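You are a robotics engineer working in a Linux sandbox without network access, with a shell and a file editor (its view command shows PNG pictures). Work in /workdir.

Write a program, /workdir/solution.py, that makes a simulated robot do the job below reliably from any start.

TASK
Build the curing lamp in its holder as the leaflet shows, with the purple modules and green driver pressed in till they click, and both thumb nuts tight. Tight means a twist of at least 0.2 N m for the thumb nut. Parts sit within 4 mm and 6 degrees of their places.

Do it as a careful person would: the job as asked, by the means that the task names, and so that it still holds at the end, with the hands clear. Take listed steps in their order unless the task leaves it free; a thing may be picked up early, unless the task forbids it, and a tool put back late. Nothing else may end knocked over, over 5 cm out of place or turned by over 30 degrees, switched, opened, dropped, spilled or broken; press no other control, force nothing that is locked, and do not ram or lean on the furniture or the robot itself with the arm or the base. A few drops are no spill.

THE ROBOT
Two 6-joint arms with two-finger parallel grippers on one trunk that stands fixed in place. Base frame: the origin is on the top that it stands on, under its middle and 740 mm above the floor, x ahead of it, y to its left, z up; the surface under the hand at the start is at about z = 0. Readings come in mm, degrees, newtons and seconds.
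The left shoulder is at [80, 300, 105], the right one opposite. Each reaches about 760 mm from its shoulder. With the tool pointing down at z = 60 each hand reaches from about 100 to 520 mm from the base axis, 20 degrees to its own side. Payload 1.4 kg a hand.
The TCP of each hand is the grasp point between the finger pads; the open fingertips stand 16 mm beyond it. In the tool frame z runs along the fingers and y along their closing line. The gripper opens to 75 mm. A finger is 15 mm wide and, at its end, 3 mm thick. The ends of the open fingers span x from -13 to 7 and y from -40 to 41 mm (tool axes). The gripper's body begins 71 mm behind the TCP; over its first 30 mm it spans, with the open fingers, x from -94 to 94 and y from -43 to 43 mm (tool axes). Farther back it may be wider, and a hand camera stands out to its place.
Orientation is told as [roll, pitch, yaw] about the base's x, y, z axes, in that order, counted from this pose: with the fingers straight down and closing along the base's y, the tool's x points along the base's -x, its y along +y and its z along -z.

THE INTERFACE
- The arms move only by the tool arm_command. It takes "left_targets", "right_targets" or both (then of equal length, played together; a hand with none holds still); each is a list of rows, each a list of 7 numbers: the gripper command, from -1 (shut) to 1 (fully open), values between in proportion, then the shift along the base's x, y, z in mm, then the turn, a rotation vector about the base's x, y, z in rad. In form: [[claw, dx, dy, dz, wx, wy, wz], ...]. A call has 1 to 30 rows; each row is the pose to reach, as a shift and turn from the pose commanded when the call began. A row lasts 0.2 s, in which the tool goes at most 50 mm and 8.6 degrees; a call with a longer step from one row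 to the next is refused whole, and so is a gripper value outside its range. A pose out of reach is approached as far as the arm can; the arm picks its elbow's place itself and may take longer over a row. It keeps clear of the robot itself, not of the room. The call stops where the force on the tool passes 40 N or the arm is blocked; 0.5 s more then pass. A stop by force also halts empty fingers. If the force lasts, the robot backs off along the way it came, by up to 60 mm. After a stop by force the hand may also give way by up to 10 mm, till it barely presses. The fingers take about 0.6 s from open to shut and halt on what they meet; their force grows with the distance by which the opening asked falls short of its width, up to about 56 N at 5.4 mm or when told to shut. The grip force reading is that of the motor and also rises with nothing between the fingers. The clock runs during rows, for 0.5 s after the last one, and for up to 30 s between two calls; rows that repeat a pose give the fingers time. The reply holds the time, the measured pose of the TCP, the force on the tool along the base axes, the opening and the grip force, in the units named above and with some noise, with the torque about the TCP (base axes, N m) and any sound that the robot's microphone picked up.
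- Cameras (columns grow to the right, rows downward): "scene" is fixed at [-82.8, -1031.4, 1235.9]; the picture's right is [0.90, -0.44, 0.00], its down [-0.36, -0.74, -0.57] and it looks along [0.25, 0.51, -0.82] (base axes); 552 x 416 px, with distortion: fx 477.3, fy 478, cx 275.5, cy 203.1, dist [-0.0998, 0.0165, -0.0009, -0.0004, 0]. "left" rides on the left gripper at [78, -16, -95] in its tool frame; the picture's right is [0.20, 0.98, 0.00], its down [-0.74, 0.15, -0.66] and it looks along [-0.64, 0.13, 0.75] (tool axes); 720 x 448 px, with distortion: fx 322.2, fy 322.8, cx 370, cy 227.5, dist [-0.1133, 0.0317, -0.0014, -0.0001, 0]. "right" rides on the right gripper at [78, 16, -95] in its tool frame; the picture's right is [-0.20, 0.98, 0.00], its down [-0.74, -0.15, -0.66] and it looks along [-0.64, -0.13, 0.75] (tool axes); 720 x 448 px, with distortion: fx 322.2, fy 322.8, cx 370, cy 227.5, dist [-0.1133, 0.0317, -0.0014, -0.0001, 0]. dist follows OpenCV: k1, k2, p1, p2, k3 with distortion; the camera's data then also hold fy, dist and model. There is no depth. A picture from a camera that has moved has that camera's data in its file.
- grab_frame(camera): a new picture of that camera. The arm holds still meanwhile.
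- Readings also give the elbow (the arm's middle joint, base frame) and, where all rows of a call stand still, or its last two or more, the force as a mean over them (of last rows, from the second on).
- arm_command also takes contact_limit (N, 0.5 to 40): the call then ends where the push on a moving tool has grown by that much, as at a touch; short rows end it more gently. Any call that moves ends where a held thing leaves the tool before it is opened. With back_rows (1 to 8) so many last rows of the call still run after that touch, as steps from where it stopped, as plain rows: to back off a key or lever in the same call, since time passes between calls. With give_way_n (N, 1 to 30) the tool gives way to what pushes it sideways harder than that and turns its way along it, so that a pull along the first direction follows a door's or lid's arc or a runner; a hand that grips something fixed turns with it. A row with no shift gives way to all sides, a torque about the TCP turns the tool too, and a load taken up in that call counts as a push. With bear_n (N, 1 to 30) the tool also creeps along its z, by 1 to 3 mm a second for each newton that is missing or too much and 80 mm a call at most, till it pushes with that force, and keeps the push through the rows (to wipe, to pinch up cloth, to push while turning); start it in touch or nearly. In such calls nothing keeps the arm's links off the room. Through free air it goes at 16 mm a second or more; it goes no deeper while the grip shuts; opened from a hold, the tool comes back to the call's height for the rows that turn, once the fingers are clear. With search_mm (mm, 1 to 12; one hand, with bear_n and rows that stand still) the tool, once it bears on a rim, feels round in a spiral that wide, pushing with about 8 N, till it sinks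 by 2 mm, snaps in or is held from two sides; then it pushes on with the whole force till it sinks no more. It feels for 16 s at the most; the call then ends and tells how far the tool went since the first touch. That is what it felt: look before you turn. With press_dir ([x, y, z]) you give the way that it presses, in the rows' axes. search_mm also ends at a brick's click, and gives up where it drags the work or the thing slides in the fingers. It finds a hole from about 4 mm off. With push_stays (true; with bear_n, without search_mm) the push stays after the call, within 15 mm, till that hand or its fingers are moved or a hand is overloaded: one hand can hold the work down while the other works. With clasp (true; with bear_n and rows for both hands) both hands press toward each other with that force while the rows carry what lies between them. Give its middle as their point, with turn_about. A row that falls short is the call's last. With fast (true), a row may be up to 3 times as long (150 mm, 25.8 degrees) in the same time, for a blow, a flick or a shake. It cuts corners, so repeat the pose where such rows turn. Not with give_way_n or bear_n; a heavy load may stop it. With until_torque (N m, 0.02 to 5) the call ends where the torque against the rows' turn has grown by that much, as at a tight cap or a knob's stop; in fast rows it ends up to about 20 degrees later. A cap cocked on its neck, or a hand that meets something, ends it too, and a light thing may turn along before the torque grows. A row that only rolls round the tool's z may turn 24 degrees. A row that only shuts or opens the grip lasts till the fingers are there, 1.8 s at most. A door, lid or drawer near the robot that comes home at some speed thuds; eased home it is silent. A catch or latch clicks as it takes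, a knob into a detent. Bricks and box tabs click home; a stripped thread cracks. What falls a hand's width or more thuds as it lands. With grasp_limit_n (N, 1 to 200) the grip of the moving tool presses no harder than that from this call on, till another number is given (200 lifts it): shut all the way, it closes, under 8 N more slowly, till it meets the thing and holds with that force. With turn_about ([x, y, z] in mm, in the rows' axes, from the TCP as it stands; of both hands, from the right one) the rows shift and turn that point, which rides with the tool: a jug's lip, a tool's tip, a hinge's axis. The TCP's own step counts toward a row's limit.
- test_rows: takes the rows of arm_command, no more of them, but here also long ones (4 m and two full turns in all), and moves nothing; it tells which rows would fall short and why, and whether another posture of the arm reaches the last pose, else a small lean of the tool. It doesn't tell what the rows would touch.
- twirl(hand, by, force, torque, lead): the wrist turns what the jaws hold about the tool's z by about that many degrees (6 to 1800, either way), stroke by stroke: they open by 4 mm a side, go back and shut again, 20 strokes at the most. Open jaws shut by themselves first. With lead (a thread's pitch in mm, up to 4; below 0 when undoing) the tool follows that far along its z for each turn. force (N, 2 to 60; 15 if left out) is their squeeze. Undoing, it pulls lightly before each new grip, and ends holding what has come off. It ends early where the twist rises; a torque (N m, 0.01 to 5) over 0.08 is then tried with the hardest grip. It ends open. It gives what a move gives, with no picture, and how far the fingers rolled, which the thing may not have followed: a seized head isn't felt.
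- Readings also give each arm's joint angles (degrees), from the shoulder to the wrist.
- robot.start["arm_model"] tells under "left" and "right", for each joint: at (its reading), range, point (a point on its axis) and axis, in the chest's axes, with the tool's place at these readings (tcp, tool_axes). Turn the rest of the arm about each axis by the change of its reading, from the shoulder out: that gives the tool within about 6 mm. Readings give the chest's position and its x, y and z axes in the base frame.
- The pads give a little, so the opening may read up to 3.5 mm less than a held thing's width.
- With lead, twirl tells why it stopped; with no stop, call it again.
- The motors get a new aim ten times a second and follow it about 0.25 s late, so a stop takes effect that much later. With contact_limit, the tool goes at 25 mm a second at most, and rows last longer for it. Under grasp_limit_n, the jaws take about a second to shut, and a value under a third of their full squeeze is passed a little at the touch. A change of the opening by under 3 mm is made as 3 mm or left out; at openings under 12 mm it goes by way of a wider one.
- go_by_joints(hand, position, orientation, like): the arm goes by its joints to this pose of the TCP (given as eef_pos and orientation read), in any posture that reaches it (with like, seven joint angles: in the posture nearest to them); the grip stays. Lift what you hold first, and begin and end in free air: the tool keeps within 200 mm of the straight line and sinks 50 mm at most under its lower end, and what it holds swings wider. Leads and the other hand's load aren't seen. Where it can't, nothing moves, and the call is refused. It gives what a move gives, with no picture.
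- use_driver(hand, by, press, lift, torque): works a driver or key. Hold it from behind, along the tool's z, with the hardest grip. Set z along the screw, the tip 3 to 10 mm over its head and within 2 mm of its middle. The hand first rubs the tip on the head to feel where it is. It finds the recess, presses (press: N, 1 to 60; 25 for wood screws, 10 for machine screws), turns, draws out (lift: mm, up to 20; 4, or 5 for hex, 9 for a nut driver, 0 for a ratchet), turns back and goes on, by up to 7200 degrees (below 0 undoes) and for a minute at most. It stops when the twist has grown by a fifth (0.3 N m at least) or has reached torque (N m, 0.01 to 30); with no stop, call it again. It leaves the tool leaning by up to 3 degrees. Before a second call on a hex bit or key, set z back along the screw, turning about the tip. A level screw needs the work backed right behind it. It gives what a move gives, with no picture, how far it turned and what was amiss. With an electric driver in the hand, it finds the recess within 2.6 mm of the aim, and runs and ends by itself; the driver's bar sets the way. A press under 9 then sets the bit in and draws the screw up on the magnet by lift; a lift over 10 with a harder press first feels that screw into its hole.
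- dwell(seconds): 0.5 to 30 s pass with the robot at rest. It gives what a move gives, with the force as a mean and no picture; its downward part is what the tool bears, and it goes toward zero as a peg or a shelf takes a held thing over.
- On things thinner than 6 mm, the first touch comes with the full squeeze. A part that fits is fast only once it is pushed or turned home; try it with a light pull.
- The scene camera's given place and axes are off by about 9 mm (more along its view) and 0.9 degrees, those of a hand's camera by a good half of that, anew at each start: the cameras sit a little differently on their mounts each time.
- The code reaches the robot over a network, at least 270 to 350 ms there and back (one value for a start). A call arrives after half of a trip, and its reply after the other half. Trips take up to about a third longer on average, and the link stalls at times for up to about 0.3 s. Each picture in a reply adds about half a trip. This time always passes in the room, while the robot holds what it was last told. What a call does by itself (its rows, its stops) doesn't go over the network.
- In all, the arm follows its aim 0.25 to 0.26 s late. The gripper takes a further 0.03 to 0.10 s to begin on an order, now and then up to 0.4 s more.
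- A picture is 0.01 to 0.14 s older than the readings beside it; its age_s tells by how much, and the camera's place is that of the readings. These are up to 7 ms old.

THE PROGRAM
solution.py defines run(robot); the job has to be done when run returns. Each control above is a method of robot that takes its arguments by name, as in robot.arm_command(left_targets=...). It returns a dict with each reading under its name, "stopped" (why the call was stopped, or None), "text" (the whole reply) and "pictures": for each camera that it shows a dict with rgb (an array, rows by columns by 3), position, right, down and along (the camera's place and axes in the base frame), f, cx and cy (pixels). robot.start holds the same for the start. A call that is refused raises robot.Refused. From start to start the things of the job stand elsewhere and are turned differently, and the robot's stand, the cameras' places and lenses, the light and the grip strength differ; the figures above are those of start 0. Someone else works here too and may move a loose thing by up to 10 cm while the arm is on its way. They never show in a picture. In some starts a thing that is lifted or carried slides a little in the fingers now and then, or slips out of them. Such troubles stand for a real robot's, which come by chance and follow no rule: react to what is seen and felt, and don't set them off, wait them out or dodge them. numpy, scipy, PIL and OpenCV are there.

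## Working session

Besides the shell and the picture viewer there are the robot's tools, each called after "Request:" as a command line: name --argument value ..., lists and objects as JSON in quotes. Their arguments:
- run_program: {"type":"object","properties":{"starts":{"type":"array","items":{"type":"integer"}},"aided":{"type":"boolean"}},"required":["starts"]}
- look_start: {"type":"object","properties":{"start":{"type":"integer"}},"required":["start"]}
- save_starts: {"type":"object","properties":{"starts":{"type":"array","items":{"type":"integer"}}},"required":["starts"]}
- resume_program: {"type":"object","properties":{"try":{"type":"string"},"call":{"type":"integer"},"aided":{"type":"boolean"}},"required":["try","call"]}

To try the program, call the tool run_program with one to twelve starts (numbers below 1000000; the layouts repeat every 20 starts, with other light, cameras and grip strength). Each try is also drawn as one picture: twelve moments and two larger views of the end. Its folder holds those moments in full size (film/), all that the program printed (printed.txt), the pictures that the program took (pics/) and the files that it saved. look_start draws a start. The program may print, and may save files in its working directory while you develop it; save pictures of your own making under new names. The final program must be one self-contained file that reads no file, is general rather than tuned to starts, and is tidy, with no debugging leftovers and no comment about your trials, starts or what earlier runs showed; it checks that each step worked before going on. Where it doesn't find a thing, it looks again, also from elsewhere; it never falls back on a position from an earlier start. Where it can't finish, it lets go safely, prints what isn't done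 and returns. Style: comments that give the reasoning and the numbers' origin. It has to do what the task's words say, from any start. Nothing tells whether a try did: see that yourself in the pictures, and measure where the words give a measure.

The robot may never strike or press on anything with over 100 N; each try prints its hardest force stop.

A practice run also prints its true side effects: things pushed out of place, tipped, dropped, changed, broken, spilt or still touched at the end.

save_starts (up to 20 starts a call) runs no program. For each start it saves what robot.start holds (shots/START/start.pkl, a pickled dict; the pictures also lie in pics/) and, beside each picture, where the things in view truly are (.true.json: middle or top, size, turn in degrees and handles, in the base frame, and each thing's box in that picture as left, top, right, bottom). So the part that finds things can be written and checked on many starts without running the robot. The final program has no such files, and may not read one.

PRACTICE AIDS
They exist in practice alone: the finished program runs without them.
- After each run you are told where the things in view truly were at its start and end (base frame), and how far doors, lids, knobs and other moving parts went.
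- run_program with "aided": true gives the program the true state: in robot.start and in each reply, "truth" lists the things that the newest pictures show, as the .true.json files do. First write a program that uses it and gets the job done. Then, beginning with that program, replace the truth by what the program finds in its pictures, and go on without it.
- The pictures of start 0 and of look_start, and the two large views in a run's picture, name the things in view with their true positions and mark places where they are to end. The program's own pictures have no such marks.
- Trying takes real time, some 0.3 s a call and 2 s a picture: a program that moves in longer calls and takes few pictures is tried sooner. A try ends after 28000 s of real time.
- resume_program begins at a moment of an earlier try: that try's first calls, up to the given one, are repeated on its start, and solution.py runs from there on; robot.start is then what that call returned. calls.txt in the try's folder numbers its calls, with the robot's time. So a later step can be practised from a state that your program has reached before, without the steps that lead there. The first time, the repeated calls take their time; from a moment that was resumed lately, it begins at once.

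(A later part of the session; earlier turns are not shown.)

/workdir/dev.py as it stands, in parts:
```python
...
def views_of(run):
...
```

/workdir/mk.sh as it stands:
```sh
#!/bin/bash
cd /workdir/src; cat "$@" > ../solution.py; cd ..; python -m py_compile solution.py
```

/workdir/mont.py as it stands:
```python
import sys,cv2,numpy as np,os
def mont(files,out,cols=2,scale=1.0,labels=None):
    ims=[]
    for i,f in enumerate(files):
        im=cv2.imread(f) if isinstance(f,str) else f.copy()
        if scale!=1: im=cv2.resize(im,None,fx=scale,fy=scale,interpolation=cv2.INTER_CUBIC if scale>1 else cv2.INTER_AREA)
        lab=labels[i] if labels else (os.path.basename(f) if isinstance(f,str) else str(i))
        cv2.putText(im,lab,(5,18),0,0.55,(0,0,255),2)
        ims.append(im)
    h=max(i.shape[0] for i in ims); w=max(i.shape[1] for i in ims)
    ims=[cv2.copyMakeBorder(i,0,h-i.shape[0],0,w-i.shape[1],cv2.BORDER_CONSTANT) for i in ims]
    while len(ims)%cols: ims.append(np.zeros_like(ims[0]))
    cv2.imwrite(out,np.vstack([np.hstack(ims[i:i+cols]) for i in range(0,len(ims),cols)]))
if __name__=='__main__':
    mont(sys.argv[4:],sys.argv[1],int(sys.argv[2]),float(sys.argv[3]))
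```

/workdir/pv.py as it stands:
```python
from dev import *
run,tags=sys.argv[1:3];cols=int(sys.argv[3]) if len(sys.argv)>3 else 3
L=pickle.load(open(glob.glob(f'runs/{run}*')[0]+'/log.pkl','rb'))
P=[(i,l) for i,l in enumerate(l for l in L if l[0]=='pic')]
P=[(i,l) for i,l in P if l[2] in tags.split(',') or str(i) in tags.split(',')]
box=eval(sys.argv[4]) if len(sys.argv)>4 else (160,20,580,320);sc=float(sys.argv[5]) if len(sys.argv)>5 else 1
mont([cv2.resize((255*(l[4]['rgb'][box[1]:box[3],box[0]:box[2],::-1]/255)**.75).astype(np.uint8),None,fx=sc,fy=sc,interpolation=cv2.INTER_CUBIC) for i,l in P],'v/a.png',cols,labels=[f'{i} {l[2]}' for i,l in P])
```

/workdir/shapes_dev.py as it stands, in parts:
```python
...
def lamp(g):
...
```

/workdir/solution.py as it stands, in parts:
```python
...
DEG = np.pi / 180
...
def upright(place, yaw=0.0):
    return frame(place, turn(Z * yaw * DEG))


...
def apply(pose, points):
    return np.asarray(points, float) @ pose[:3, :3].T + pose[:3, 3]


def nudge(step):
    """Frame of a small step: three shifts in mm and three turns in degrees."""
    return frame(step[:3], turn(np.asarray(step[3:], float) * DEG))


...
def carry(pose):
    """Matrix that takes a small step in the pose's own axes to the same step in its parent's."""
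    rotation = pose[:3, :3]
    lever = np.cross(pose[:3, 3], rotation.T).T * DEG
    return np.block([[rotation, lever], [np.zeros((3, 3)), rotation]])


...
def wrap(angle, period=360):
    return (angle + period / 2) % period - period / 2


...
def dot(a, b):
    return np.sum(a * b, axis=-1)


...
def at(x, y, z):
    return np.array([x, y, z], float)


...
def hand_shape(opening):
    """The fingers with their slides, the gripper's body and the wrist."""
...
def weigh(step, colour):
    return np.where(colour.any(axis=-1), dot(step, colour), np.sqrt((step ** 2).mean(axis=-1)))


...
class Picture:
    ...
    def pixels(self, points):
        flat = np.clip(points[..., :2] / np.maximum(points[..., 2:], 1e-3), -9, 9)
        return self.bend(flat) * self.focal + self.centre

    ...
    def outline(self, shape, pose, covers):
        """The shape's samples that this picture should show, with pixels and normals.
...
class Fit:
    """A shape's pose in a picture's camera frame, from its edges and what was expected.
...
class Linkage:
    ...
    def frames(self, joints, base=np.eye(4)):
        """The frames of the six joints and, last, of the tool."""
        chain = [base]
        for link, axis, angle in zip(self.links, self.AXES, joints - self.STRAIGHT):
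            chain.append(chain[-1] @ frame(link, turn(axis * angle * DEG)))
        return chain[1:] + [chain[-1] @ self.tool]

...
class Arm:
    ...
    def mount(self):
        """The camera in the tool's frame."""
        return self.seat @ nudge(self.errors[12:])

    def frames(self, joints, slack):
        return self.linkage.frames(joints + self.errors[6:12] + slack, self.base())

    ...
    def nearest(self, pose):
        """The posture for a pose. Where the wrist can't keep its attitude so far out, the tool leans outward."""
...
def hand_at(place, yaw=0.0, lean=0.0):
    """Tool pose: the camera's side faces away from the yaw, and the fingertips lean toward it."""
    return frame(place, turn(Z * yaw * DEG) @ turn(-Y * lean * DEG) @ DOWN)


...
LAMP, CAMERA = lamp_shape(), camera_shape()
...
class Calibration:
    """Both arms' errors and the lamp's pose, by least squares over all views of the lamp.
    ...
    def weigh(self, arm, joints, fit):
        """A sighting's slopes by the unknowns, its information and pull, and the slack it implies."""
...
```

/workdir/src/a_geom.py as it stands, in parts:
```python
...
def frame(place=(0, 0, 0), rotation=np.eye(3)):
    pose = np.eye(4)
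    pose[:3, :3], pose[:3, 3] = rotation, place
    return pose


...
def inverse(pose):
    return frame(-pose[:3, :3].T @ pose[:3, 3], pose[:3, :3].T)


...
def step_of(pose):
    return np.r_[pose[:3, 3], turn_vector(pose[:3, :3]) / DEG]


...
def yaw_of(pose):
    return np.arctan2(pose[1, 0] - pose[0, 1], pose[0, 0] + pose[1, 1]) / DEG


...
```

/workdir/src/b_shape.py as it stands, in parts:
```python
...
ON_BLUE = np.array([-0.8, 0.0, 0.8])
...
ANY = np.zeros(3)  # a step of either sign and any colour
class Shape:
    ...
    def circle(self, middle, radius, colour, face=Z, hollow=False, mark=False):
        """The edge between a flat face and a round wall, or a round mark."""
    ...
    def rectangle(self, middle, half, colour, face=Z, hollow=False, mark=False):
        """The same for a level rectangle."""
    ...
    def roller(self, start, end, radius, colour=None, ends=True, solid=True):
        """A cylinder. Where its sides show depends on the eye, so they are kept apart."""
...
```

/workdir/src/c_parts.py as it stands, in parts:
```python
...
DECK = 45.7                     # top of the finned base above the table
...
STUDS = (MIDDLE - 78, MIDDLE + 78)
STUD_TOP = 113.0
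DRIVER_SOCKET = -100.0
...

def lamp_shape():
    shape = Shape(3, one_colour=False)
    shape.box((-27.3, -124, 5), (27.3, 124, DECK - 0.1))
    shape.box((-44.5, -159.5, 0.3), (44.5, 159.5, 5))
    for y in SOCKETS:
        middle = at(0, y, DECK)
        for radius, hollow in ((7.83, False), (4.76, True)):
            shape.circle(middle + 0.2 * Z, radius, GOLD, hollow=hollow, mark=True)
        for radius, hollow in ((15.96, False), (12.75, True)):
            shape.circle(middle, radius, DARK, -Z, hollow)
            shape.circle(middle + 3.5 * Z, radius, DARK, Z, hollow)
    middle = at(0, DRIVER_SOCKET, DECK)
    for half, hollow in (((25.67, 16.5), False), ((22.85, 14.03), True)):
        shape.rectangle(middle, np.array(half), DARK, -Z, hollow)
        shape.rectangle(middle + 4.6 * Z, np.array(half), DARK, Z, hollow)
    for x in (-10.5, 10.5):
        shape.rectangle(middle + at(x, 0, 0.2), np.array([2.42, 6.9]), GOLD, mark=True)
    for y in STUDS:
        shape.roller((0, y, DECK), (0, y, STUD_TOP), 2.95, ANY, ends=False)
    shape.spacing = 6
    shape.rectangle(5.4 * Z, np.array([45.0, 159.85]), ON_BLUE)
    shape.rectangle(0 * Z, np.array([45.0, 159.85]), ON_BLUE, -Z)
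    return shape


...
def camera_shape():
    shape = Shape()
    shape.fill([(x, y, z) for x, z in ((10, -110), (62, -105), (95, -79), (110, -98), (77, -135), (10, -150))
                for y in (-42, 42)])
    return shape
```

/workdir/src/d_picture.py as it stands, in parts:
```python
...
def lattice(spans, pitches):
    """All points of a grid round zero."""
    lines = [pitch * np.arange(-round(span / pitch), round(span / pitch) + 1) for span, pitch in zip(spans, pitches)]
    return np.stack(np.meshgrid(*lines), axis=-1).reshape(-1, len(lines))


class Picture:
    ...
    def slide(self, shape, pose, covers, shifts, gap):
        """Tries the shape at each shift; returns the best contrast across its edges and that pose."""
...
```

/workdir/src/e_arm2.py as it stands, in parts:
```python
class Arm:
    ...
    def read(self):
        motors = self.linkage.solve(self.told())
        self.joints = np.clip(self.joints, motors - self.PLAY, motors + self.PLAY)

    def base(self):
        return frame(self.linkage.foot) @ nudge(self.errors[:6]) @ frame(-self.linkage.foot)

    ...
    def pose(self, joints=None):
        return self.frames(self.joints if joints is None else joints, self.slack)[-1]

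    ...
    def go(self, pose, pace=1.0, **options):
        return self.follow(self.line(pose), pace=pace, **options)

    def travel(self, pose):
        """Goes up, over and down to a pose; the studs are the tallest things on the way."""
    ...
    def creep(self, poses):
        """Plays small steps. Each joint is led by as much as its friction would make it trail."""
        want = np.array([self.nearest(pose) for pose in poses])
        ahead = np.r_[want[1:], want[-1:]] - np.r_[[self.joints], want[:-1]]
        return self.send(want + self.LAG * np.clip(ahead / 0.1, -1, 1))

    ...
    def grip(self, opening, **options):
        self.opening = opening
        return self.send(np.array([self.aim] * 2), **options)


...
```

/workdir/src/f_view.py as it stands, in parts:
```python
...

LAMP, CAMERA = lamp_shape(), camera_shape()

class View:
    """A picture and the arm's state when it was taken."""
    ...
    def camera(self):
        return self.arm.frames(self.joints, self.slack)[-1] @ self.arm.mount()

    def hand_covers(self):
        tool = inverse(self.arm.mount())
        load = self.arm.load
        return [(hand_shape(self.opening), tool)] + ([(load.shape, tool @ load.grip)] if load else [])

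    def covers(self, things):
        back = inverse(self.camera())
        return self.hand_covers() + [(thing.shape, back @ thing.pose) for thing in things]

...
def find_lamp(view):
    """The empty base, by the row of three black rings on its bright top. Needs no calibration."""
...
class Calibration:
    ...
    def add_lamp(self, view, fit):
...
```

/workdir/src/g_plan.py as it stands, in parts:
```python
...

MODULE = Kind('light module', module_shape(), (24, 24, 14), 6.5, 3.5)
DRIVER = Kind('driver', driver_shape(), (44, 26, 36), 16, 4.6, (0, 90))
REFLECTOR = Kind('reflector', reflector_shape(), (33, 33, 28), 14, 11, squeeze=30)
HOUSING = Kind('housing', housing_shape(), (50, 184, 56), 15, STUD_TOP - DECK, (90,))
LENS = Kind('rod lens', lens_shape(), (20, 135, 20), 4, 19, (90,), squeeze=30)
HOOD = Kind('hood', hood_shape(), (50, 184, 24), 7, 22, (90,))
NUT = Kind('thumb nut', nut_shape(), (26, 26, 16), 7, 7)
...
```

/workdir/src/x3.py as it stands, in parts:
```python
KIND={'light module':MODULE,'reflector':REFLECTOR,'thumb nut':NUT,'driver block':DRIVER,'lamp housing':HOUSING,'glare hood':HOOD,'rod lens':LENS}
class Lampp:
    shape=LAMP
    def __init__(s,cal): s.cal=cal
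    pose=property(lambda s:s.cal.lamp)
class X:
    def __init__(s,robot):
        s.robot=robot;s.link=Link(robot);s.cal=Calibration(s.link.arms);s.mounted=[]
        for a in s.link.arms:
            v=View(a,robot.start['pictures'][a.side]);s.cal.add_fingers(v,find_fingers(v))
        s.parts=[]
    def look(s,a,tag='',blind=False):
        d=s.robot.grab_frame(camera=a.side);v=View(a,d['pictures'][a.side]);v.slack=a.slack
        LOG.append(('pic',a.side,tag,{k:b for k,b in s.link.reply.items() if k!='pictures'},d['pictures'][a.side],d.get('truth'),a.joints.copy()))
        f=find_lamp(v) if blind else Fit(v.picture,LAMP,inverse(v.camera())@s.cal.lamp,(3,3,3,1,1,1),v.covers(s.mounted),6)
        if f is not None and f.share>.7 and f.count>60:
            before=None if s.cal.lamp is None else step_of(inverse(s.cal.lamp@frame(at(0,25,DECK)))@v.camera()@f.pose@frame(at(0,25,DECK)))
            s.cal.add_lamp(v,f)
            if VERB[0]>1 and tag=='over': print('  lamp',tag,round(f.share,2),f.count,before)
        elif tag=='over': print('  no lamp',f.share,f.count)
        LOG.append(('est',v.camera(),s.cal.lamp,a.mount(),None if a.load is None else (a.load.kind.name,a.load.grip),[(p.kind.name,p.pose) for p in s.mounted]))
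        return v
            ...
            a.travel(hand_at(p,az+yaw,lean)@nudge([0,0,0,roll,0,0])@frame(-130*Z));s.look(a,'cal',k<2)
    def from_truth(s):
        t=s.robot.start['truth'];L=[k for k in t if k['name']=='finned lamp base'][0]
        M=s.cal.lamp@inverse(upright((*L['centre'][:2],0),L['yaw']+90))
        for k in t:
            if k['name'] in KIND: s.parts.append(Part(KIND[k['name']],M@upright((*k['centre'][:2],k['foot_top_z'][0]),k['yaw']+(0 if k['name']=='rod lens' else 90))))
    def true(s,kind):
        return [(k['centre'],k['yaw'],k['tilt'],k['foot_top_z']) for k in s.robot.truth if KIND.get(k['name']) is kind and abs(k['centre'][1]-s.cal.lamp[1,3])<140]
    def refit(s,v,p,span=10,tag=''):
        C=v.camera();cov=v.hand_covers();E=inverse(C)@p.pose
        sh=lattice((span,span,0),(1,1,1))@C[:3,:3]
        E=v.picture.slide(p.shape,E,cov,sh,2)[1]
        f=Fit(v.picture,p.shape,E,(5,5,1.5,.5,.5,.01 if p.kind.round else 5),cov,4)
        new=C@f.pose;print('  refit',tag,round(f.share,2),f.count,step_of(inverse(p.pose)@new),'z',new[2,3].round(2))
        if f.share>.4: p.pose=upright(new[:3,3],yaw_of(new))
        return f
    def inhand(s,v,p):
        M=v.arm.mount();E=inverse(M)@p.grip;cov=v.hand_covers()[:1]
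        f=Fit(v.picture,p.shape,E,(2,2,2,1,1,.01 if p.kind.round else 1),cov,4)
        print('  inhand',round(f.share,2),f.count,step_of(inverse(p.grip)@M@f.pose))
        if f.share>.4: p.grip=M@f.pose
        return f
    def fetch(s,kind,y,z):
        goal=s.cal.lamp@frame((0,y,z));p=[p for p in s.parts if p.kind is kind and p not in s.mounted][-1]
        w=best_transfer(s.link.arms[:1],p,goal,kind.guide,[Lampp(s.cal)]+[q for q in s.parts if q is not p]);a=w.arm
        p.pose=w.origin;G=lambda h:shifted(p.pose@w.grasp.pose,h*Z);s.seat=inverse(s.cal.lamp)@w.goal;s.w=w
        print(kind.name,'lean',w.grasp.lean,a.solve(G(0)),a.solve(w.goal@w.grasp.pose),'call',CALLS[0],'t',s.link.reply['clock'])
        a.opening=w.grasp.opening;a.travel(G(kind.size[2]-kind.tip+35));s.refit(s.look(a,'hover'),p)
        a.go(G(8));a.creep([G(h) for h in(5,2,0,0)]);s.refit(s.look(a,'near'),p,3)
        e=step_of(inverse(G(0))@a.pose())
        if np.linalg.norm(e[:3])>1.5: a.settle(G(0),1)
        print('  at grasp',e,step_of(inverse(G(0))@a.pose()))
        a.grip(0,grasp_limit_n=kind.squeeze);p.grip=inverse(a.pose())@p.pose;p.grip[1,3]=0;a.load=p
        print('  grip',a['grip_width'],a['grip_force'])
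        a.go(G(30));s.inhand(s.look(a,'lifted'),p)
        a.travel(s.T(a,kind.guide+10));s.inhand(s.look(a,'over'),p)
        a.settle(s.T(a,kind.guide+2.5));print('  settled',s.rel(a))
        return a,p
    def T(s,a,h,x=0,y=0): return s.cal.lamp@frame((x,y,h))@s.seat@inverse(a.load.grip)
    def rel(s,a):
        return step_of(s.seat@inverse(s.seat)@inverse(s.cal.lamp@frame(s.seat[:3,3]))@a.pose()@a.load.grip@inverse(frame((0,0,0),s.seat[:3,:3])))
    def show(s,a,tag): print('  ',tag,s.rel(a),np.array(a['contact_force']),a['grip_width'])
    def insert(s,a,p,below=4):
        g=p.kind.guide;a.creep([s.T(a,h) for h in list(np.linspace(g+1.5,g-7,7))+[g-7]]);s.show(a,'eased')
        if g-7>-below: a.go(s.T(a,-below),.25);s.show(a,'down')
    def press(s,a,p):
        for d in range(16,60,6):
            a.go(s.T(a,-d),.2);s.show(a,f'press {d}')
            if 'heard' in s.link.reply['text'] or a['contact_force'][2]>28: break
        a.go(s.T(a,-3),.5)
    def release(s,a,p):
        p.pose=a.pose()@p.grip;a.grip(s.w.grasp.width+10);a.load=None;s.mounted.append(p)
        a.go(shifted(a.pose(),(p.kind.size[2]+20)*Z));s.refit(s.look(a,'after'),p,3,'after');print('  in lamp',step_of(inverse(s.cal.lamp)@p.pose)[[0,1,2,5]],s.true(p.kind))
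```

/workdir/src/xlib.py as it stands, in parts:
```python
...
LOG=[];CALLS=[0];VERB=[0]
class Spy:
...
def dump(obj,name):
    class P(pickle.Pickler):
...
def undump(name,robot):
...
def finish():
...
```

View /workdir/v/a.png

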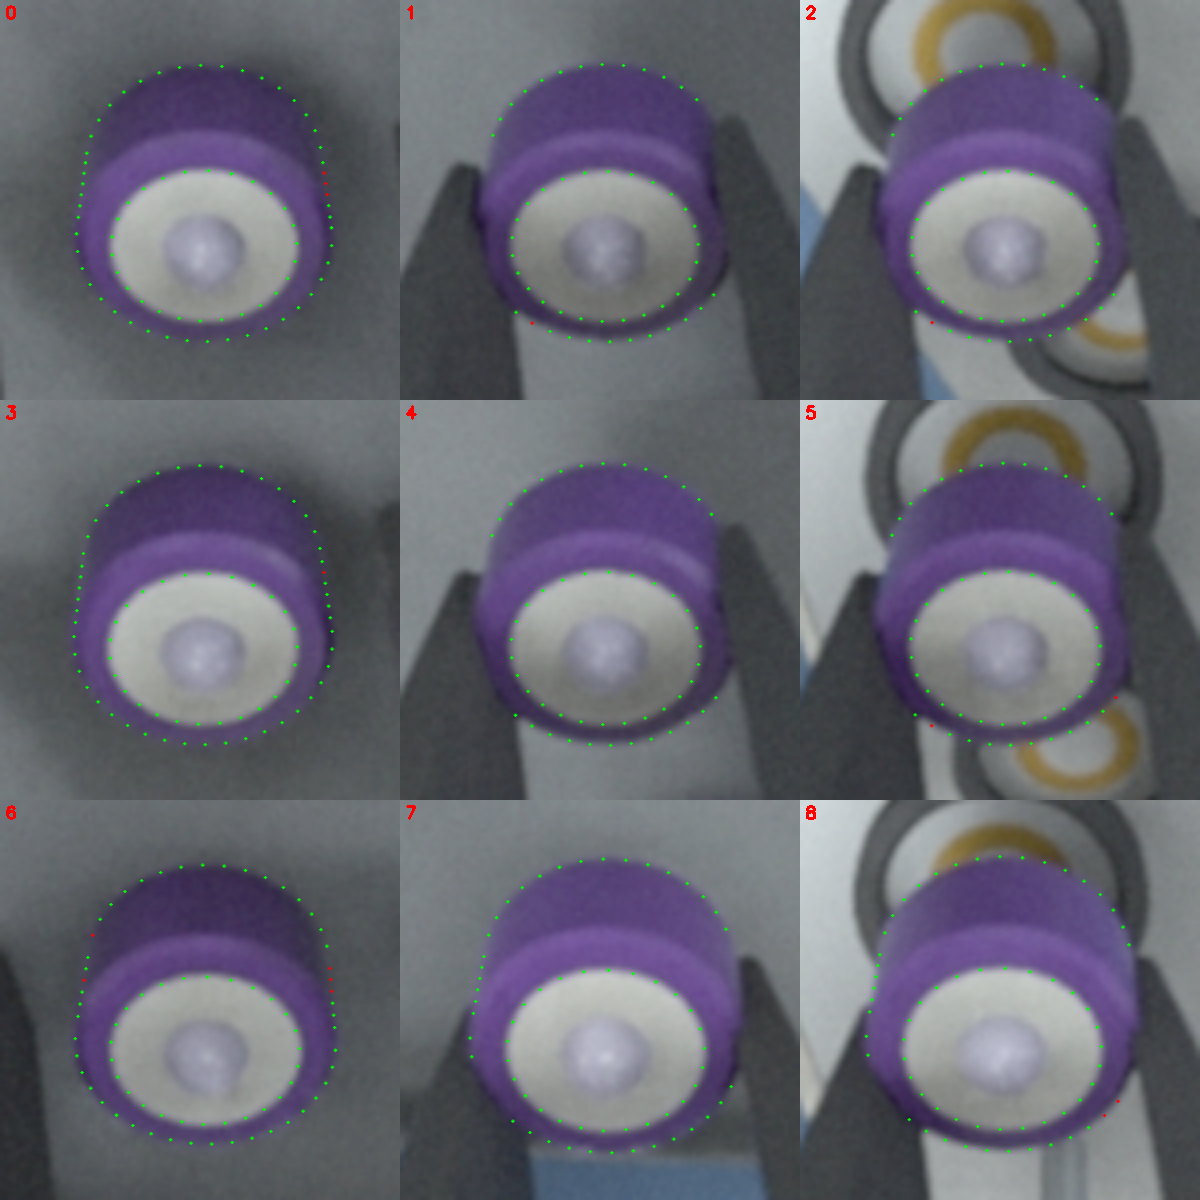

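```bash
cd /workdir && cat > src/x2.py <<'E'
def run(robot):
    robot=Spy(robot);VERB[0]=1
    try:
        s=undump('/workdir/runs/009_start0/s52.pkl',robot);a=s.link.arms[0];p=a.load
        s.insert(a,p)
        def st(tag): print(tag,s.rel(a),np.array(a['contact_force']),np.array(a['moment']),'tip',round(a.pose()[2,3]-16-DECK,1))
        a.go(s.T(a,0));a.grip(32);a.creep([s.T(a,h) for h in(2,3.5,4.5,4.5)]);st('open');a.grip(0);st('shut')
        p.grip=inverse(a.pose())@s.cal.lamp@frame((0,0,1.8))@s.seat
        v=s.look(a);s.inhand(v,p);s.inhand(v,p)
        for d in (8,12,16,20,24,28,32,36):
            a.go(s.T(a,-d),.3);st(d)
            if 'heard' in s.link.reply['text']: break
        v=s.look(a);s.inhand(v,p);s.inhand(v,p)
        a.go(s.T(a,0));st(0);a.go(s.T(a,8));st('pull');a.go(s.T(a,0));s.release(a,p)
    finally: finish()
E
./mk.sh $(cat base.txt) xlib.py x3.py x2.py
```

```text
(no output)
```

Request:
resume_program --try "009_start0" --call 52 --aided true

```text
start 0: the program ran to its end; ended at 127 s after 18 calls; force stops 0; side effects: none; picture: runs/011_start0/film.png
truly, at the start (base frame, mm): reflector middle [297.0, 132.0, 18.0], turned -109.0 degrees; reflector middle [275.0, 66.0, 18.0], turned -109.0 degrees; reflector middle [252.0, -1.0, 18.0], turned -109.0 degrees; lamp housing middle [345.0, 42.0, 32.0], turned -109.0 degrees; rod lens middle [322.0, -670.0, 22.0], turned 1.0 degrees; glare hood middle [393.0, -669.0, 16.0], turned -89.0 degrees; light module middle [234.0, 154.0, 11.0], turned -109.0 degrees; light module middle [211.0, 87.0, 11.0], turned -109.0 degrees; light module middle [189.0, 21.0, 11.0], turned -109.0 degrees; thumb nut middle [252.0, -677.0, 12.0], turned -89.0 degrees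; thumb nut middle [254.0, -747.0, 12.0], turned -89.0 degrees; driver block middle [255.0, -597.0, 22.0], turned -89.0 degrees; finned lamp base middle [310.0, -300.0, 60.0], turned -90.0 degrees; leaflet middle [618.0, -400.0, 133.0], turned -76.0 degrees; kitting tray middle [282.0, 63.0, 7.0], turned -109.0 degrees; lens cradle middle [322.0, -670.0, 12.0], turned -89.0 degrees
truly, at the end (base frame, mm): reflector middle [297.0, 132.0, 18.0], turned -109.0 degrees; reflector middle [275.0, 66.0, 18.0], turned -109.0 degrees; reflector middle [252.0, -1.0, 18.0], turned -109.0 degrees; lamp housing middle [345.0, 42.0, 32.0], turned -109.0 degrees; rod lens middle [322.0, -670.0, 22.0], turned 1.0 degrees; glare hood middle [393.0, -669.0, 16.0], turned -89.0 degrees; light module middle [309.0, -275.0, 53.0], turned -88.0 degrees; light module middle [310.0, -315.0, 53.0], turned -105.0 degrees; thumb nut middle [252.0, -677.0, 12.0], turned -89.0 degrees; thumb nut middle [254.0, -747.0, 12.0], turned -89.0 degrees; driver block middle [255.0, -597.0, 22.0], turned -89.0 degrees; finned lamp base middle [309.0, -300.0, 60.0], turned -90.0 degrees; leaflet middle [618.0, -400.0, 133.0], turned -76.0 degrees; kitting tray middle [282.0, 63.0, 7.0], turned -109.0 degrees; lens cradle middle [322.0, -670.0, 12.0], turned -89.0 degrees; kitting tray middle [327.0, -670.0, 7.0], turned -89.0 degrees
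   eased [-0.11  0.19  0.79  0.04 -0.33  0.09] [1.1 0.7 3.2] 22.5
   down [-0.12  0.19  0.79  0.04 -0.33  0.11] [1.4 0.3 3. ] 22.5
open [ 0.12  0.12  4.05 -0.01 -0.31  0.09] [0.3 0.3 0. ] [ 0.01 -0.02  0.  ] tip 8.3
shut [-0.31 -0.01  4.11 -0.06 -0.13  0.12] [-1.  -0.5 -0.3] [-0.02 -0.02  0.03] tip 8.3
  inhand 0.96 51 [-0.21  0.48  0.28 -0.02 -0.06  0.  ]
  inhand 0.94 50 [-0.08  0.02  0.13 -0.   -0.03  0.  ]
8 [ 0.61 -0.53  1.37  0.1  -0.24 -0.27] [1.9 1.7 8.4] [0.1  0.09 0.03] tip 7.5
12 [ 0.65 -1.47  1.17 -0.13 -0.53 -0.44] [ 1.   1.2 10.3] [0.08 0.12 0.01] tip 7.3
16 [ 0.75 -1.45  0.66 -0.06 -1.03 -0.43] [ 0.5  1.9 12.4] [0.08 0.12 0.01] tip 6.7
    63 arm_command heard: snap
20 [ 0.57 -1.35 -0.34 -0.06 -1.13 -0.37] [ 1.3  2.5 15.8] [0.15 0.31 0.  ] tip 5.7
  inhand 0.92 49 [ 0.18 -0.09 -0.17 -0.07 -0.11  0.  ]
  inhand 0.96 51 [ 0.1  -0.04 -0.11 -0.09 -0.11 -0.  ]
0 [-0.5  -0.32  1.07 -0.04 -0.49 -0.16] [-2.7 -0.8  0.4] [ 0.21  0.03 -0.03] tip 7.4
pull [-2.02  0.02  1.52  0.04  0.08  0.04] [-4.9 -1.6 -2.7] [-0.12 -0.18  0.  ] tip 7.9
  refit after 0.99 73 [-1.07 -0.27  0.3   0.03  0.01 -0.  ] z 47.02
  in lamp [-0.36 24.26 47.02 89.74] []
```

```bash
cd /workdir && for d in runs/006_*; do echo $d $(stat -c '%w' $d | cut -c12-19) $(stat -c '%y' $d/solution.py $d/pics/000_scene.png $d/printed.txt | cut -c12-19); done; nproc; cat > t5.py <<'E'
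from dev import *
link,V=views_of('runs/006_start1')
def ideal(arm,q,lamp):
    cam=arm.frames(q,0)[-1]@arm.mount();pic=V[0].picture;f=Fit.__new__(Fit);f.pose=inverse(cam)@lamp
    place,px,n,c=pic.outline(LAMP,f.pose,[(hand_shape(75),inverse(arm.mount()))])
    sl=np.stack([dot(pic.pixels(apply(f.pose@nudge(s),place))-px,n)/.01 for s in .01*np.eye(6)],1) if len(place) else np.zeros((0,6))
    f.information=sl.T@sl/1.5**2;f.pull=np.zeros(6);f.count=len(place);return f
def poses(arm,lamp,L):
    p=lamp[:3,3];d=p-arm.linkage.foot;az0=np.arctan2(d[1],d[0])/DEG
    for da,r,z,dy,lean in L:
        az=np.clip(az0+da,-70,70);r=min(r,320/np.cos(az*DEG));t=arm.linkage.foot*[1,1,0]+r*at(np.cos(az*DEG),np.sin(az*DEG),0)+z*Z
        yaw=az+np.clip(wrap(np.arctan2(*(p-t)[1::-1])/DEG+dy-az),-105,105)
        yield arm.nearest(hand_at(t,yaw,lean))
def test(L,y):
    lamp=upright((310,y,0));out=''
    for arm in link.arms:
        cal=Calibration(link.arms);cal.lamp=lamp
        W=np.diag(1/np.array(cal.ON_TABLE+cal.FOOT+cal.JOINTS+(.2,.2,.4,.2,.2,.2))**2);cn=[]
        for q in poses(arm,lamp,L):
            f=ideal(arm,q,lamp);cn.append(f.count)
            if f.count>60: s,I,_,_=cal.weigh(arm,q,f);W+=s.T@I@s
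        C=np.linalg.inv(W);e=[]
        for r,az,j6 in ((450,60,0),(450,-50,90),(300,50,0),(np.hypot(250,y-arm.linkage.foot[1]),np.arctan2(y-arm.linkage.foot[1],250)/DEG,70)):
            T=hand_at(arm.linkage.foot*[1,1,0]+min(r,480)*at(np.cos(az*DEG),np.sin(az*DEG),0)+40*Z,az+j6);q=arm.nearest(T)
            s=cal.weigh(arm,q,f)[0];s=carry(inverse(frame(T[:3,3]))@lamp)@s;sd=np.sqrt(np.diag(s@C@s.T));e.append(f'{np.hypot(*sd[:2]):.1f}/{sd[2]:.1f}/{np.hypot(*sd[3:5]):.2f}')
        out+=f' {arm.side[0]} {cn} '+' '.join(e)
    print(y,out)
for L in ([(0,200,190,0,10),(-15,200,160,0,5),(15,200,160,0,5)],
          [(0,190,190,0,15),(-40,230,160,0,0),(40,230,160,0,0),(-35,420,160,0,15),(35,420,160,0,15)],
          [(0,190,190,0,15),(-40,230,160,0,0),(-35,420,160,0,15),(35,420,160,0,15)],
          [(0,190,200,0,20),(-45,200,160,0,10),(-30,440,150,0,20),(30,440,150,0,20),(45,200,160,0,10)]):
    print(L)
    for y in(-300,-100,30): test(L,y)
E
python t5.py
```

```text
runs/006_start1 03:22:59 03:22:59 00:00:00 03:23:00
runs/006_start10 03:22:10 03:22:10 00:00:00 03:22:11
runs/006_start11 03:22:36 03:22:36 00:00:00 03:22:36
runs/006_start13 03:22:36 03:22:36 00:00:00 03:22:36
runs/006_start14 03:22:34 03:22:34 00:00:00 03:22:34
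runs/006_start2 03:22:10 03:22:10 00:00:00 03:22:10
runs/006_start4 03:22:10 03:22:10 00:00:00 03:27:12
runs/006_start5 03:23:00 03:23:00 00:00:00 03:23:01
runs/006_start6 03:22:55 03:22:55 00:00:00 03:27:38
runs/006_start7 03:22:09 03:22:09 00:00:00 03:22:10
runs/006_start8 03:22:59 03:22:59 00:00:00 03:22:59
runs/006_start9 03:22:35 03:22:35 00:00:00 03:22:35
2
[(0, 200, 190, 0, 10), (-15, 200, 160, 0, 5), (15, 200, 160, 0, 5)]
-300  r [520, 473, 463] 7.8/4.8/0.84 6.2/3.8/0.59 5.6/2.6/0.72 2.3/1.1/0.33 l [491, 89, 73] 20.8/10.8/1.62 8.5/5.3/0.68 16.9/6.6/1.55 8.8/6.0/0.55
-100  r [489, 491, 369] 4.8/3.7/0.38 7.5/5.7/0.91 2.7/1.8/0.30 2.7/1.7/0.38 l [486, 459, 453] 10.4/8.4/1.28 4.1/3.4/0.49 8.9/5.1/1.21 4.4/3.8/0.41
30  r [495, 491, 462] 3.9/3.6/0.28 7.6/6.9/1.03 2.2/1.8/0.25 3.3/2.8/0.39 l [443, 375, 481] 9.1/7.3/1.18 3.4/3.1/0.44 7.6/4.3/1.10 2.7/2.3/0.40
[(0, 190, 190, 0, 15), (-40, 230, 160, 0, 0), (40, 230, 160, 0, 0), (-35, 420, 160, 0, 15), (35, 420, 160, 0, 15)]
-300  r [514, 482, 491, 341, 131] 2.0/1.6/0.42 1.4/1.1/0.23 1.8/0.9/0.37 1.5/0.4/0.24 l [504, 51, 34, 485, 474] 5.0/6.0/0.97 2.3/1.1/0.47 4.5/3.8/0.92 2.0/1.2/0.39
-100  r [490, 505, 395, 477, 260] 1.5/1.2/0.27 2.4/2.4/0.42 1.4/0.6/0.22 1.5/0.6/0.27 l [488, 357, 221, 486, 480] 3.8/4.4/0.75 1.5/0.9/0.33 3.2/2.7/0.71 1.4/1.0/0.28
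30  r [495, 346, 438, 498, 462] 1.4/1.0/0.22 2.8/3.2/0.50 1.4/0.5/0.20 1.5/0.8/0.27 l [449, 332, 378, 441, 485] 3.6/3.4/0.66 1.3/0.9/0.27 3.0/2.1/0.61 1.4/0.7/0.26
[(0, 190, 190, 0, 15), (-40, 230, 160, 0, 0), (-35, 420, 160, 0, 15), (35, 420, 160, 0, 15)]
-300  r [514, 482, 341, 131] 2.2/2.1/0.51 1.6/1.2/0.24 2.0/1.2/0.45 1.6/0.5/0.27 l [504, 51, 485, 474] 5.0/6.0/0.97 2.3/1.1/0.47 4.5/3.8/0.92 2.0/1.2/0.39
-100  r [490, 505, 477, 260] 1.6/1.3/0.33 2.6/2.6/0.45 1.6/0.7/0.28 1.7/0.6/0.30 l [488, 357, 486, 480] 4.0/4.6/0.80 1.6/0.9/0.33 3.5/2.9/0.75 1.4/1.0/0.29
30  r [495, 346, 498, 462] 1.5/1.0/0.25 3.0/3.3/0.53 1.6/0.6/0.22 1.7/0.8/0.29 l [449, 332, 441, 485] 3.9/3.7/0.70 1.3/1.0/0.28 3.2/2.2/0.65 1.5/0.7/0.27
[(0, 190, 200, 0, 20), (-45, 200, 160, 0, 10), (-30, 440, 150, 0, 20), (30, 440, 150, 0, 20), (45, 200, 160, 0, 10)]
-300  r [492, 488, 341, 184, 477] 2.0/1.3/0.37 1.4/1.0/0.20 1.8/0.8/0.33 1.4/0.4/0.23 l [505, 361, 482, 480, 174] 4.2/5.6/0.88 2.0/1.0/0.44 3.8/3.6/0.83 1.7/1.1/0.36
-100  r [491, 496, 503, 215, 406] 1.3/1.1/0.25 2.3/2.0/0.35 1.4/0.6/0.22 1.4/0.6/0.25 l [487, 476, 490, 480, 474] 3.4/3.5/0.63 1.4/0.8/0.30 2.9/2.2/0.59 1.2/0.9/0.26
30  r [496, 485, 492, 433, 465] 1.2/0.9/0.21 2.6/2.6/0.41 1.4/0.5/0.20 1.4/0.7/0.26 l [463, 377, 388, 497, 481] 3.3/2.8/0.56 1.2/0.9/0.26 2.7/1.7/0.52 1.3/0.7/0.25
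```

```bash
cd /workdir && python - <<'E'
s=open('src/g_plan.py').read()
s=s.replace("(24, 24, 14), 6.5, 3.5)","(24, 24, 14), 8, 3.5)").replace("(33, 33, 28), 14, 11,","(33, 33, 28), 14, 9.5,")
open('src/g_plan.py','w').write(s)
s=open('src/c_parts.py').read()
s=s.replace("def lamp_shape():","def lamp_shape(holder):").replace('''    shape.spacing = 6
    shape.rectangle(5.4 * Z, np.array([45.0, 159.85]), ON_BLUE)
    shape.rectangle(0 * Z, np.array([45.0, 159.85]), ON_BLUE, -Z)
''','''    if holder:
        shape.spacing = 6
        shape.rectangle(5.4 * Z, np.array([45.0, 159.85]), ON_BLUE)
        shape.rectangle(0 * Z, np.array([45.0, 159.85]), ON_BLUE, -Z)
''').replace('''        shape.roller((0, y, DECK), (0, y, STUD_TOP), 2.95, ANY, ends=False)
''','''        shape.roller((0, y, DECK), (0, y, STUD_TOP), 2.95, ANY, ends=False)
        shape.circle(at(0, y, STUD_TOP), 2.6, ANY)
''')
open('src/c_parts.py','w').write(s)
s=open('src/f_view.py').read()
s=s.replace("LAMP, CAMERA = lamp_shape(), camera_shape()","LAMP, BASE, CAMERA = lamp_shape(holder=True), lamp_shape(holder=False), camera_shape()")
open('src/f_view.py','w').write(s)
s=open('src/x3.py').read()
i=s.index('class Lampp');j=s.index('class X:')
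s=s[:i]+'class Base:\n    shape=BASE\n'+s[j:]
i=s.index('    def look(');j=s.index('    def from_truth')
s=s[:i]+'''    def look(s,a,tag=''):
        d=s.robot.grab_frame(camera=a.side);v=View(a,d['pictures'][a.side])
        LOG.append(('pic',a.side,tag,{k:b for k,b in s.link.reply.items() if k!='pictures'},d['pictures'][a.side],d.get('truth'),a.joints.copy()))
        if tag in('over','after'):
            f=Fit(v.picture,BASE,inverse(v.camera())@s.base.pose@frame(0*Z),(1,1,.7,.15,.15,.4),v.covers(s.mounted),4)
            new=v.camera()@f.pose;print('  base',tag,round(f.share,2),f.count,step_of(inverse(s.base.pose)@new))
            if f.count>20: s.base.pose=new
        LOG.append(('est',v.camera(),s.base.pose if hasattr(s,'base') else None,a.mount(),None if a.load is None else (a.load.kind.name,a.load.grip),[(p.kind.name,p.pose) for p in s.mounted]))
        return v
    def calibrate(s,a):
        sg=1 if a.side=='left' else -1;foot=a.linkage.foot*[1,1,0]
        for az in (0,-40):
            u=np.array([np.cos(az*sg*DEG),np.sin(az*sg*DEG),0])
            a.travel(hand_at(foot+180*u+190*Z,az*sg,10));v=s.look(a,'survey');f=find_lamp(v)
            if f and f.share>.7: s.cal.add_lamp(v,f);break
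        p=s.cal.lamp[:3,3];d=p-foot;az0=np.arctan2(d[1],d[0])/DEG
        for da,r,lean in ((-45,200,10),(-30,440,20),(30,440,20),(45,200,10)):
            az=np.clip(az0+da,-70,70);r=min(r,320/np.cos(az*DEG));t=foot+r*at(np.cos(az*DEG),np.sin(az*DEG),0)+165*Z
            a.travel(hand_at(t,az+np.clip(wrap(np.arctan2(*(p-t)[1::-1])/DEG-az),-105,105),lean));v=s.look(a,'cal')
            f=find_lamp(v);b=f and f.share>.7
            if not b: f=Fit(v.picture,LAMP,inverse(v.camera())@s.cal.lamp,(9,9,9,2,2,2),v.covers([]),14)
            print('  cal',bool(b),round(f.share,2),f.count,step_of(inverse(s.cal.lamp)@v.camera()@f.pose))
            if f.share>.7 and f.count>80: s.cal.add_lamp(v,f)
        a.slack=0;s.base=Base();s.base.pose=s.cal.lamp
'''+s[j:]
i=s.index('    def refit(');j=s.index('    def fetch')
s=s[:i]+'''    def refit(s,v,p,span=10,tag=''):
        C=v.camera();cov=v.hand_covers();E=inverse(C)@p.pose
        E=v.picture.slide(p.shape,E,cov,lattice((span,span,0),(1,1,1))@C[:3,:3],2)[1]
        f=Fit(v.picture,p.shape,E,(6,6,5,1,1,.01 if p.kind.round else 5),cov,6)
        new=C@f.pose;print('  refit',tag,round(f.share,2),f.count,step_of(inverse(p.pose)@new),'z',new[2,3].round(2))
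        if f.share>.4: p.pose=upright(new[:3,3],yaw_of(new))
        return f
    def inhand(s,v,p):
        M=v.arm.mount();E=inverse(M)@p.grip;cov=v.hand_covers()[:1]
        f=Fit(v.picture,p.shape,E,(3,3,3,1,1,.01 if p.kind.round else 1),cov,4)
        print('  inhand',round(f.share,2),f.count,step_of(inverse(p.grip)@M@f.pose),'tip',round(apply(inverse(M@f.pose),16*Z)[2],1))
        if f.share>.4: p.grip=M@f.pose
        return f
'''+s[j:]
s=s.replace('s.cal.lamp@frame((0,y,z))','s.base.pose@frame((0,y,z))').replace('[Lampp(s.cal)]','[s.base]').replace('inverse(s.cal.lamp)@w.goal','inverse(s.base.pose)@w.goal').replace('return s.cal.lamp@frame((x,y,h))','return s.base.pose@frame((x,y,h))').replace('inverse(s.cal.lamp@frame(s.seat','inverse(s.base.pose@frame(s.seat').replace("step_of(inverse(s.cal.lamp)@p.pose)","step_of(inverse(s.base.pose)@p.pose)")
s=s.replace('''        if g-7>-below''','''        if s.rel(a)[2]>g-1.5:
            t=np.arange(28);r=np.minimum(1+t/7,(27-t)*1.5)
            a.creep([s.T(a,g-6,x,y) for x,y in zip(r*np.cos(t*.8),r*np.sin(t*.8))]);s.show(a,'searched')
        if g-7>-below''').replace("range(16,60,6)","range(18,60,6)")
s=s.replace("        a.go(G(30));s.inhand(s.look(a,'lifted'),p)\n        a.travel(s.T(a,kind.guide+10))","        a.travel(s.T(a,kind.guide+8))")
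s=s.replace("abs(k['centre'][1]-s.cal.lamp[1,3])<140","abs(k['centre'][1]-s.cal.lamp[1,3])<140 and k['centre'][2]>45")
open('src/x3.py','w').write(s)
E
cat > src/x2.py <<'E'
def run(robot):
    robot=Spy(robot);LOG.append(('start',dict(robot.start)));VERB[0]=2
    try:
        s=X(robot);b=s.link.arms[1];b.travel(hand_at((200,480,200),50,10));a=s.link.arms[0];s.calibrate(a);s.from_truth()
        for kind,y,z in [(DRIVER,DRIVER_SOCKET,DECK),(HOUSING,25,DECK),(LENS,25,DECK+37.25),(HOOD,25,DECK+56-19.45)]:
            dump(s,f's{CALLS[0]}.pkl')
            a,p=s.fetch(kind,y,z);dump(s,f's{CALLS[0]}.pkl');s.insert(a,p)
            if kind in(MODULE,DRIVER): s.press(a,p)
            s.release(a,p)
        a,p=s.fetch(NUT,STUDS[0],106)
        dump(s,f's{CALLS[0]}.pkl');print(CALLS)
    finally: finish()
E
./mk.sh $(cat base.txt) xlib.py x3.py x2.py
```

```text
(no output)
```

Request:
run_program --starts '[1]' --aided true

```text
start 1: the program ran to its end; ended at 241 s after 105 calls; force stops 0; side effects: cl nut1 is still touched; picture: runs/012_start1/film.png
truly, at the start (base frame, mm): reflector middle [244.0, 84.0, 18.0], turned -60.0 degrees; reflector middle [279.0, 24.0, 18.0], turned -60.0 degrees; reflector middle [314.0, -37.0, 18.0], turned -60.0 degrees; lamp housing middle [343.0, 61.0, 32.0], turned -60.0 degrees; rod lens middle [279.0, -649.0, 22.0], turned -2.0 degrees; glare hood middle [350.0, -652.0, 16.0], turned -93.0 degrees; light module middle [186.0, 51.0, 11.0], turned -60.0 degrees; light module middle [221.0, -10.0, 11.0], turned -60.0 degrees; light module middle [256.0, -71.0, 11.0], turned -60.0 degrees; thumb nut middle [209.0, -650.0, 12.0], turned -93.0 degrees; thumb nut middle [206.0, -720.0, 12.0],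 turned -93.0 degrees; driver block middle [218.0, -571.0, 22.0], turned -93.0 degrees; finned lamp base middle [310.0, -300.0, 60.0], turned -90.0 degrees; leaflet middle [604.0, -257.0, 133.0], turned -89.0 degrees; kitting tray middle [286.0, 28.0, 7.0], turned -60.0 degrees; lens cradle middle [279.0, -649.0, 12.0], turned -93.0 degrees
truly, at the end (base frame, mm): reflector middle [244.0, 84.0, 18.0], turned -60.0 degrees; reflector middle [279.0, 24.0, 18.0], turned -60.0 degrees; reflector middle [314.0, -37.0, 18.0], turned -60.0 degrees; lamp housing middle [310.0, -274.0, 74.0], turned -91.0 degrees; rod lens middle [311.0, -268.0, 84.0], turned 90.0 degrees; glare hood middle [312.0, -273.0, 111.0], turned 91.0 degrees; light module middle [186.0, 51.0, 11.0], turned -60.0 degrees; light module middle [221.0, -10.0, 11.0], turned -60.0 degrees; light module middle [256.0, -71.0, 11.0], turned -60.0 degrees; thumb nut middle [311.0, -355.0, 127.0], turned -89.0 degrees; driver block middle [310.0, -400.0, 64.0], turned -90.0 degrees; finned lamp base middle [310.0, -300.0, 60.0], turned -90.0 degrees; leaflet middle [604.0, -257.0, 133.0], turned -89.0 degrees; lens cradle middle [279.0, -649.0, 12.0], turned -93.0 degrees; kitting tray middle [284.0, -649.0, 7.0], turned -93.0 degrees; kitting tray middle [286.0, 28.0, 7.0], turned -60.0 degrees
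 0.13  0.69 -0.1  -0.02  0.01  0.15]
  refit after 0.86 240 [-0.45  0.2  -1.19 -0.21  0.76  0.13] z 45.63
  in lamp [-0.11 24.7  45.92 -0.22] [([310.0, -275.0, 74.0], -90.0, 0, [46.0, 103.0])]
rod lens lean 0 [-61.39  41.38  68.44  68.05  91.59  32.89] [ 15.81  -3.9  113.34  68.95  90.56 -71.96] call 48 t 102.1
  refit  0.9 79 [-0.68 -9.42 -1.93 -0.04  0.   -0.45] z 10.07
  refit  0.8 86 [ 1.16  3.32  4.87  0.15 -0.   -0.22] z 14.95
  at grasp [0.27 0.13 7.57 0.1  0.09 0.02] [-0.65 -0.74  1.95  0.29  0.3   0.04]
  grip 19.4 30.3
  base over 1.0 65 [ 0.4   0.07  0.09  0.    0.01 -0.04]
  inhand 0.74 52 [-0.31  0.31  0.61 -0.08 -0.01  0.  ] tip 1.4
  settled [-0.83 -0.95 21.29  0.01  0.31 -0.17]
   eased [-0.25 -0.57 16.44  0.08 -0.29 -0.16] [ 0.3 -0.3  2.3] 19.4
   down [ 0.13  0.08  3.31  0.16 -0.59 -0.06] [ 1.2 -0.7  4.3] 19.4
  base after 0.86 63 [-0.47 -0.12 -0.1  -0.   -0.01  0.03]
  refit after 0.5 54 [-1.16  1.21  1.16  0.05 -0.   -0.46] z 87.21
  in lamp [-0.54 26.41 87.51 -0.54] [([309.0, -266.0, 84.0], 90.0, 64, [46.0, 123.0])]
hood lean 0 [-54.28  53.82  47.65  76.5   91.54  41.  ] [ 15.8   -3.97 112.88  69.48  90.56 -71.96] call 69 t 150.5
  refit  0.98 261 [ 0.07 -1.45  2.77 -0.06  0.11  0.59] z 6.77
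  refit  0.91 229 [-1.03  0.86 -0.02  0.26  0.65  0.04] z 6.76
  at grasp [ 1.76 -1.29  1.74  0.54  0.64 -0.26] [ 1.45 -0.84  1.51  0.38  0.41 -0.11]
  grip 49.5 59.7
  base over 0.92 11 [-0.06 -0.21 -0.14 -0.   -0.    0.02]
  inhand 0.97 209 [-0.15 -0.15 -1.57  0.42 -0.06  0.09] tip 7.9
  settled [-0.8   0.15 24.01  0.02  0.28  0.06]
   eased [ 1.59  0.71 20.85  0.18 -0.43  0.01] [0.8 0.2 5.3] 49.5
   searched [ 2.88  0.32 20.01  0.07 -0.83  0.08] [-1.6  0.   1.4] 49.5
   down [ 4.85  1.23 15.9   0.39 -2.44  0.22] [ 0.7  0.1 13.3] 49.5
  base after 0.0 0 [ 0.  0.  0.  0. -0.  0.]
  refit after 0.95 264 [-1.38  0.88  1.56  2.25  0.47  0.26] z 99.36
  in lamp [ 3.41 27.09 99.66  0.53] [([313.0, -273.0, 111.0], 91.0, 4, [92.0, 129.0])]
thumb nut lean 0 [-66.15  45.39  62.53  69.89  91.62 -60.87] [-10.17   4.39  99.09  74.9   90.98  -7.92] call 91 t 206.4
  refit  0.93 56 [-1.31 -1.95  2.86  0.   -0.08  0.  ] z 6.86
  refit  0.95 57 [-0.6   0.05  0.89  0.01 -0.03  0.  ] z 7.75
  at grasp [-1.15  1.75  1.23 -0.09  0.5  -0.23] [-1.11  0.71 -1.82  0.03 -0.1  -0.1 ]
  grip 25.3 60.2
  base over 0.68 60 [-0.37 -1.12  0.06  0.01 -0.    0.15]
  inhand 0.71 29 [-0.13 -0.01 -0.37  0.01 -0.06  0.  ] tip 9.1
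  settled [ 0.79 -0.98 12.83 -0.42 -0.69  0.12]
[105]
```

```bash
cd /workdir; head -48 runs/012*/printed.txt | cut -c1-170; python pv.py 012 over,after 3 '(110,0,620,330)'
```

```text
  cal True 0.91 460 [ 1.12 -5.36 -3.36 -0.81  1.02  0.14]
  cal False 0.91 390 [-0.12 -0.87  0.19 -0.17  0.02 -0.04]
  cal False 0.92 222 [-0.96 -0.77 -0.19  0.03  0.3  -0.04]
  cal True 0.94 458 [-0.09  0.15 -0.25 -0.14  0.09 -0.17]
driver lean 0 [-64.21  19.21 101.71  56.91  91.61  31.07] [-30.23   3.43 111.65  63.16  91.26  62.06] call 11 t 25.0
  refit  1.0 206 [-0.09  0.49  0.89  0.22  0.08  0.74] z 4.89
  refit  1.0 206 [ 0.85  0.19  0.1   0.21  0.03 -0.31] z 4.99
  at grasp [ 0.46  0.63 -2.2   0.06  0.02  0.07] [-0.13  0.59 -0.15  0.07  0.05 -0.16]
  grip 43.1 60.1
  base over 0.94 103 [-0.32 -0.9   0.22  0.01  0.01 -0.13]
  inhand 0.98 187 [-0.13  0.07  0.14  0.13  0.21  0.33] tip 16.0
  settled [-0.02 -0.02  6.71  0.   -0.09 -0.03]
   eased [ 0.08  0.17  0.9  -0.   -0.19 -0.03] [ 0.6 -0.3  1.9] 43.1
   down [ 0.15  0.13  0.71 -0.   -0.19 -0.03] [ 0.5 -0.7  4.2] 43.1
   press 18 [ 0.48  0.17 -0.17 -0.23 -0.68 -0.03] [ 1.1 -1.7 13.6] 43.1
    27 arm_command heard: snap
   press 24 [ 0.9   1.06 -1.34 -0.25 -1.39  0.11] [ 2.1 -2.4 16.4] 43.1
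  base after 0.96 80 [-0.13  0.5  -0.22  0.01  0.01 -0.07]
  refit after 0.98 201 [ 0.02  0.99 -0.36  0.52  0.42  0.42] z 45.49
  in lamp [   0.81 -100.19   45.53 -179.52] [([310.0, -400.0, 64.0], -90.0, 0, [46.0, 82.0])]
housing lean 0 [ 57.5   49.04  54.54  74.39  90.03 -60.22] [ 15.67  -3.07 118.52  62.91  90.53 -71.86] call 31 t 63.8
  refit  0.75 204 [0.42 1.08 1.23 0.11 0.04 0.03] z 5.23
  refit  0.79 168 [-0.26 -1.56  0.33  0.19 -0.16 -0.23] z 5.56
  at grasp [ 0.38 -0.49 -0.72 -0.18  0.18 -0.12] [ 0.38 -0.49 -0.72 -0.18  0.18 -0.12]
  grip 49.7 59.6
  base over 0.97 215 [ 0.09 -0.09 -0.18 -0.01  0.    0.09]
  inhand 0.88 167 [ 0.18 -0.25  0.13  0.29 -0.09  0.1 ] tip 15.7
  settled [-0.93  0.56 68.67  0.21  0.31  0.08]
   eased [-0.14  0.41 60.56 -0.01  0.12 -0.21] [-0.4  0.  -3.4] 49.7
   down [ 0.4   0.21  1.31  0.15 -0.69 -0.2 ] [0.3 0.5 0.3] 49.7
  base after 1.0 272 [ 0.13  0.69 -0.1  -0.02  0.01  0.15]
  refit after 0.86 240 [-0.45  0.2  -1.19 -0.21  0.76  0.13] z 45.63
  in lamp [-0.11 24.7  45.92 -0.22] [([310.0, -275.0, 74.0], -90.0, 0, [46.0, 103.0])]
rod lens lean 0 [-61.39  41.38  68.44  68.05  91.59  32.89] [ 15.81  -3.9  113.34  68.95  90.56 -71.96] call 48 t 102.1
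  refit  0.9 79 [-0.68 -9.42 -1.93 -0.04  0.   -0.45] z 10.07
  refit  0.8 86 [ 1.16  3.32  4.87  0.15 -0.   -0.22] z 14.95
  at grasp [0.27 0.13 7.57 0.1  0.09 0.02] [-0.65 -0.74  1.95  0.29  0.3   0.04]
  grip 19.4 30.3
  base over 1.0 65 [ 0.4   0.07  0.09  0.    0.01 -0.04]
  inhand 0.74 52 [-0.31  0.31  0.61 -0.08 -0.01  0.  ] tip 1.4
  settled [-0.83 -0.95 21.29  0.01  0.31 -0.17]
   eased [-0.25 -0.57 16.44  0.08 -0.29 -0.16] [ 0.3 -0.3  2.3] 19.4
   down [ 0.13  0.08  3.31  0.16 -0.59 -0.06] [ 1.2 -0.7  4.3] 19.4
  base after 0.86 63 [-0.47 -0.12 -0.1  -0.   -0.01  0.03]
  refit after 0.5 54 [-1.16  1.21  1.16  0.05 -0.   -0.46] z 87.21
  in lamp [-0.54 26.41 87.51 -0.54] [([309.0, -266.0, 84.0], 90.0, 64, [46.0, 123.0])]
hood lean 0 [-54.28  53.82  47.65  76.5   91.54  41.  ] [ 15.8   -3.97 112.88  69.48  90.56 -71.96] call 69 t 150.5
  refit  0.98 261 [ 0.07 -1.45  2.77 -0.06  0.11  0.59] z 6.77
```

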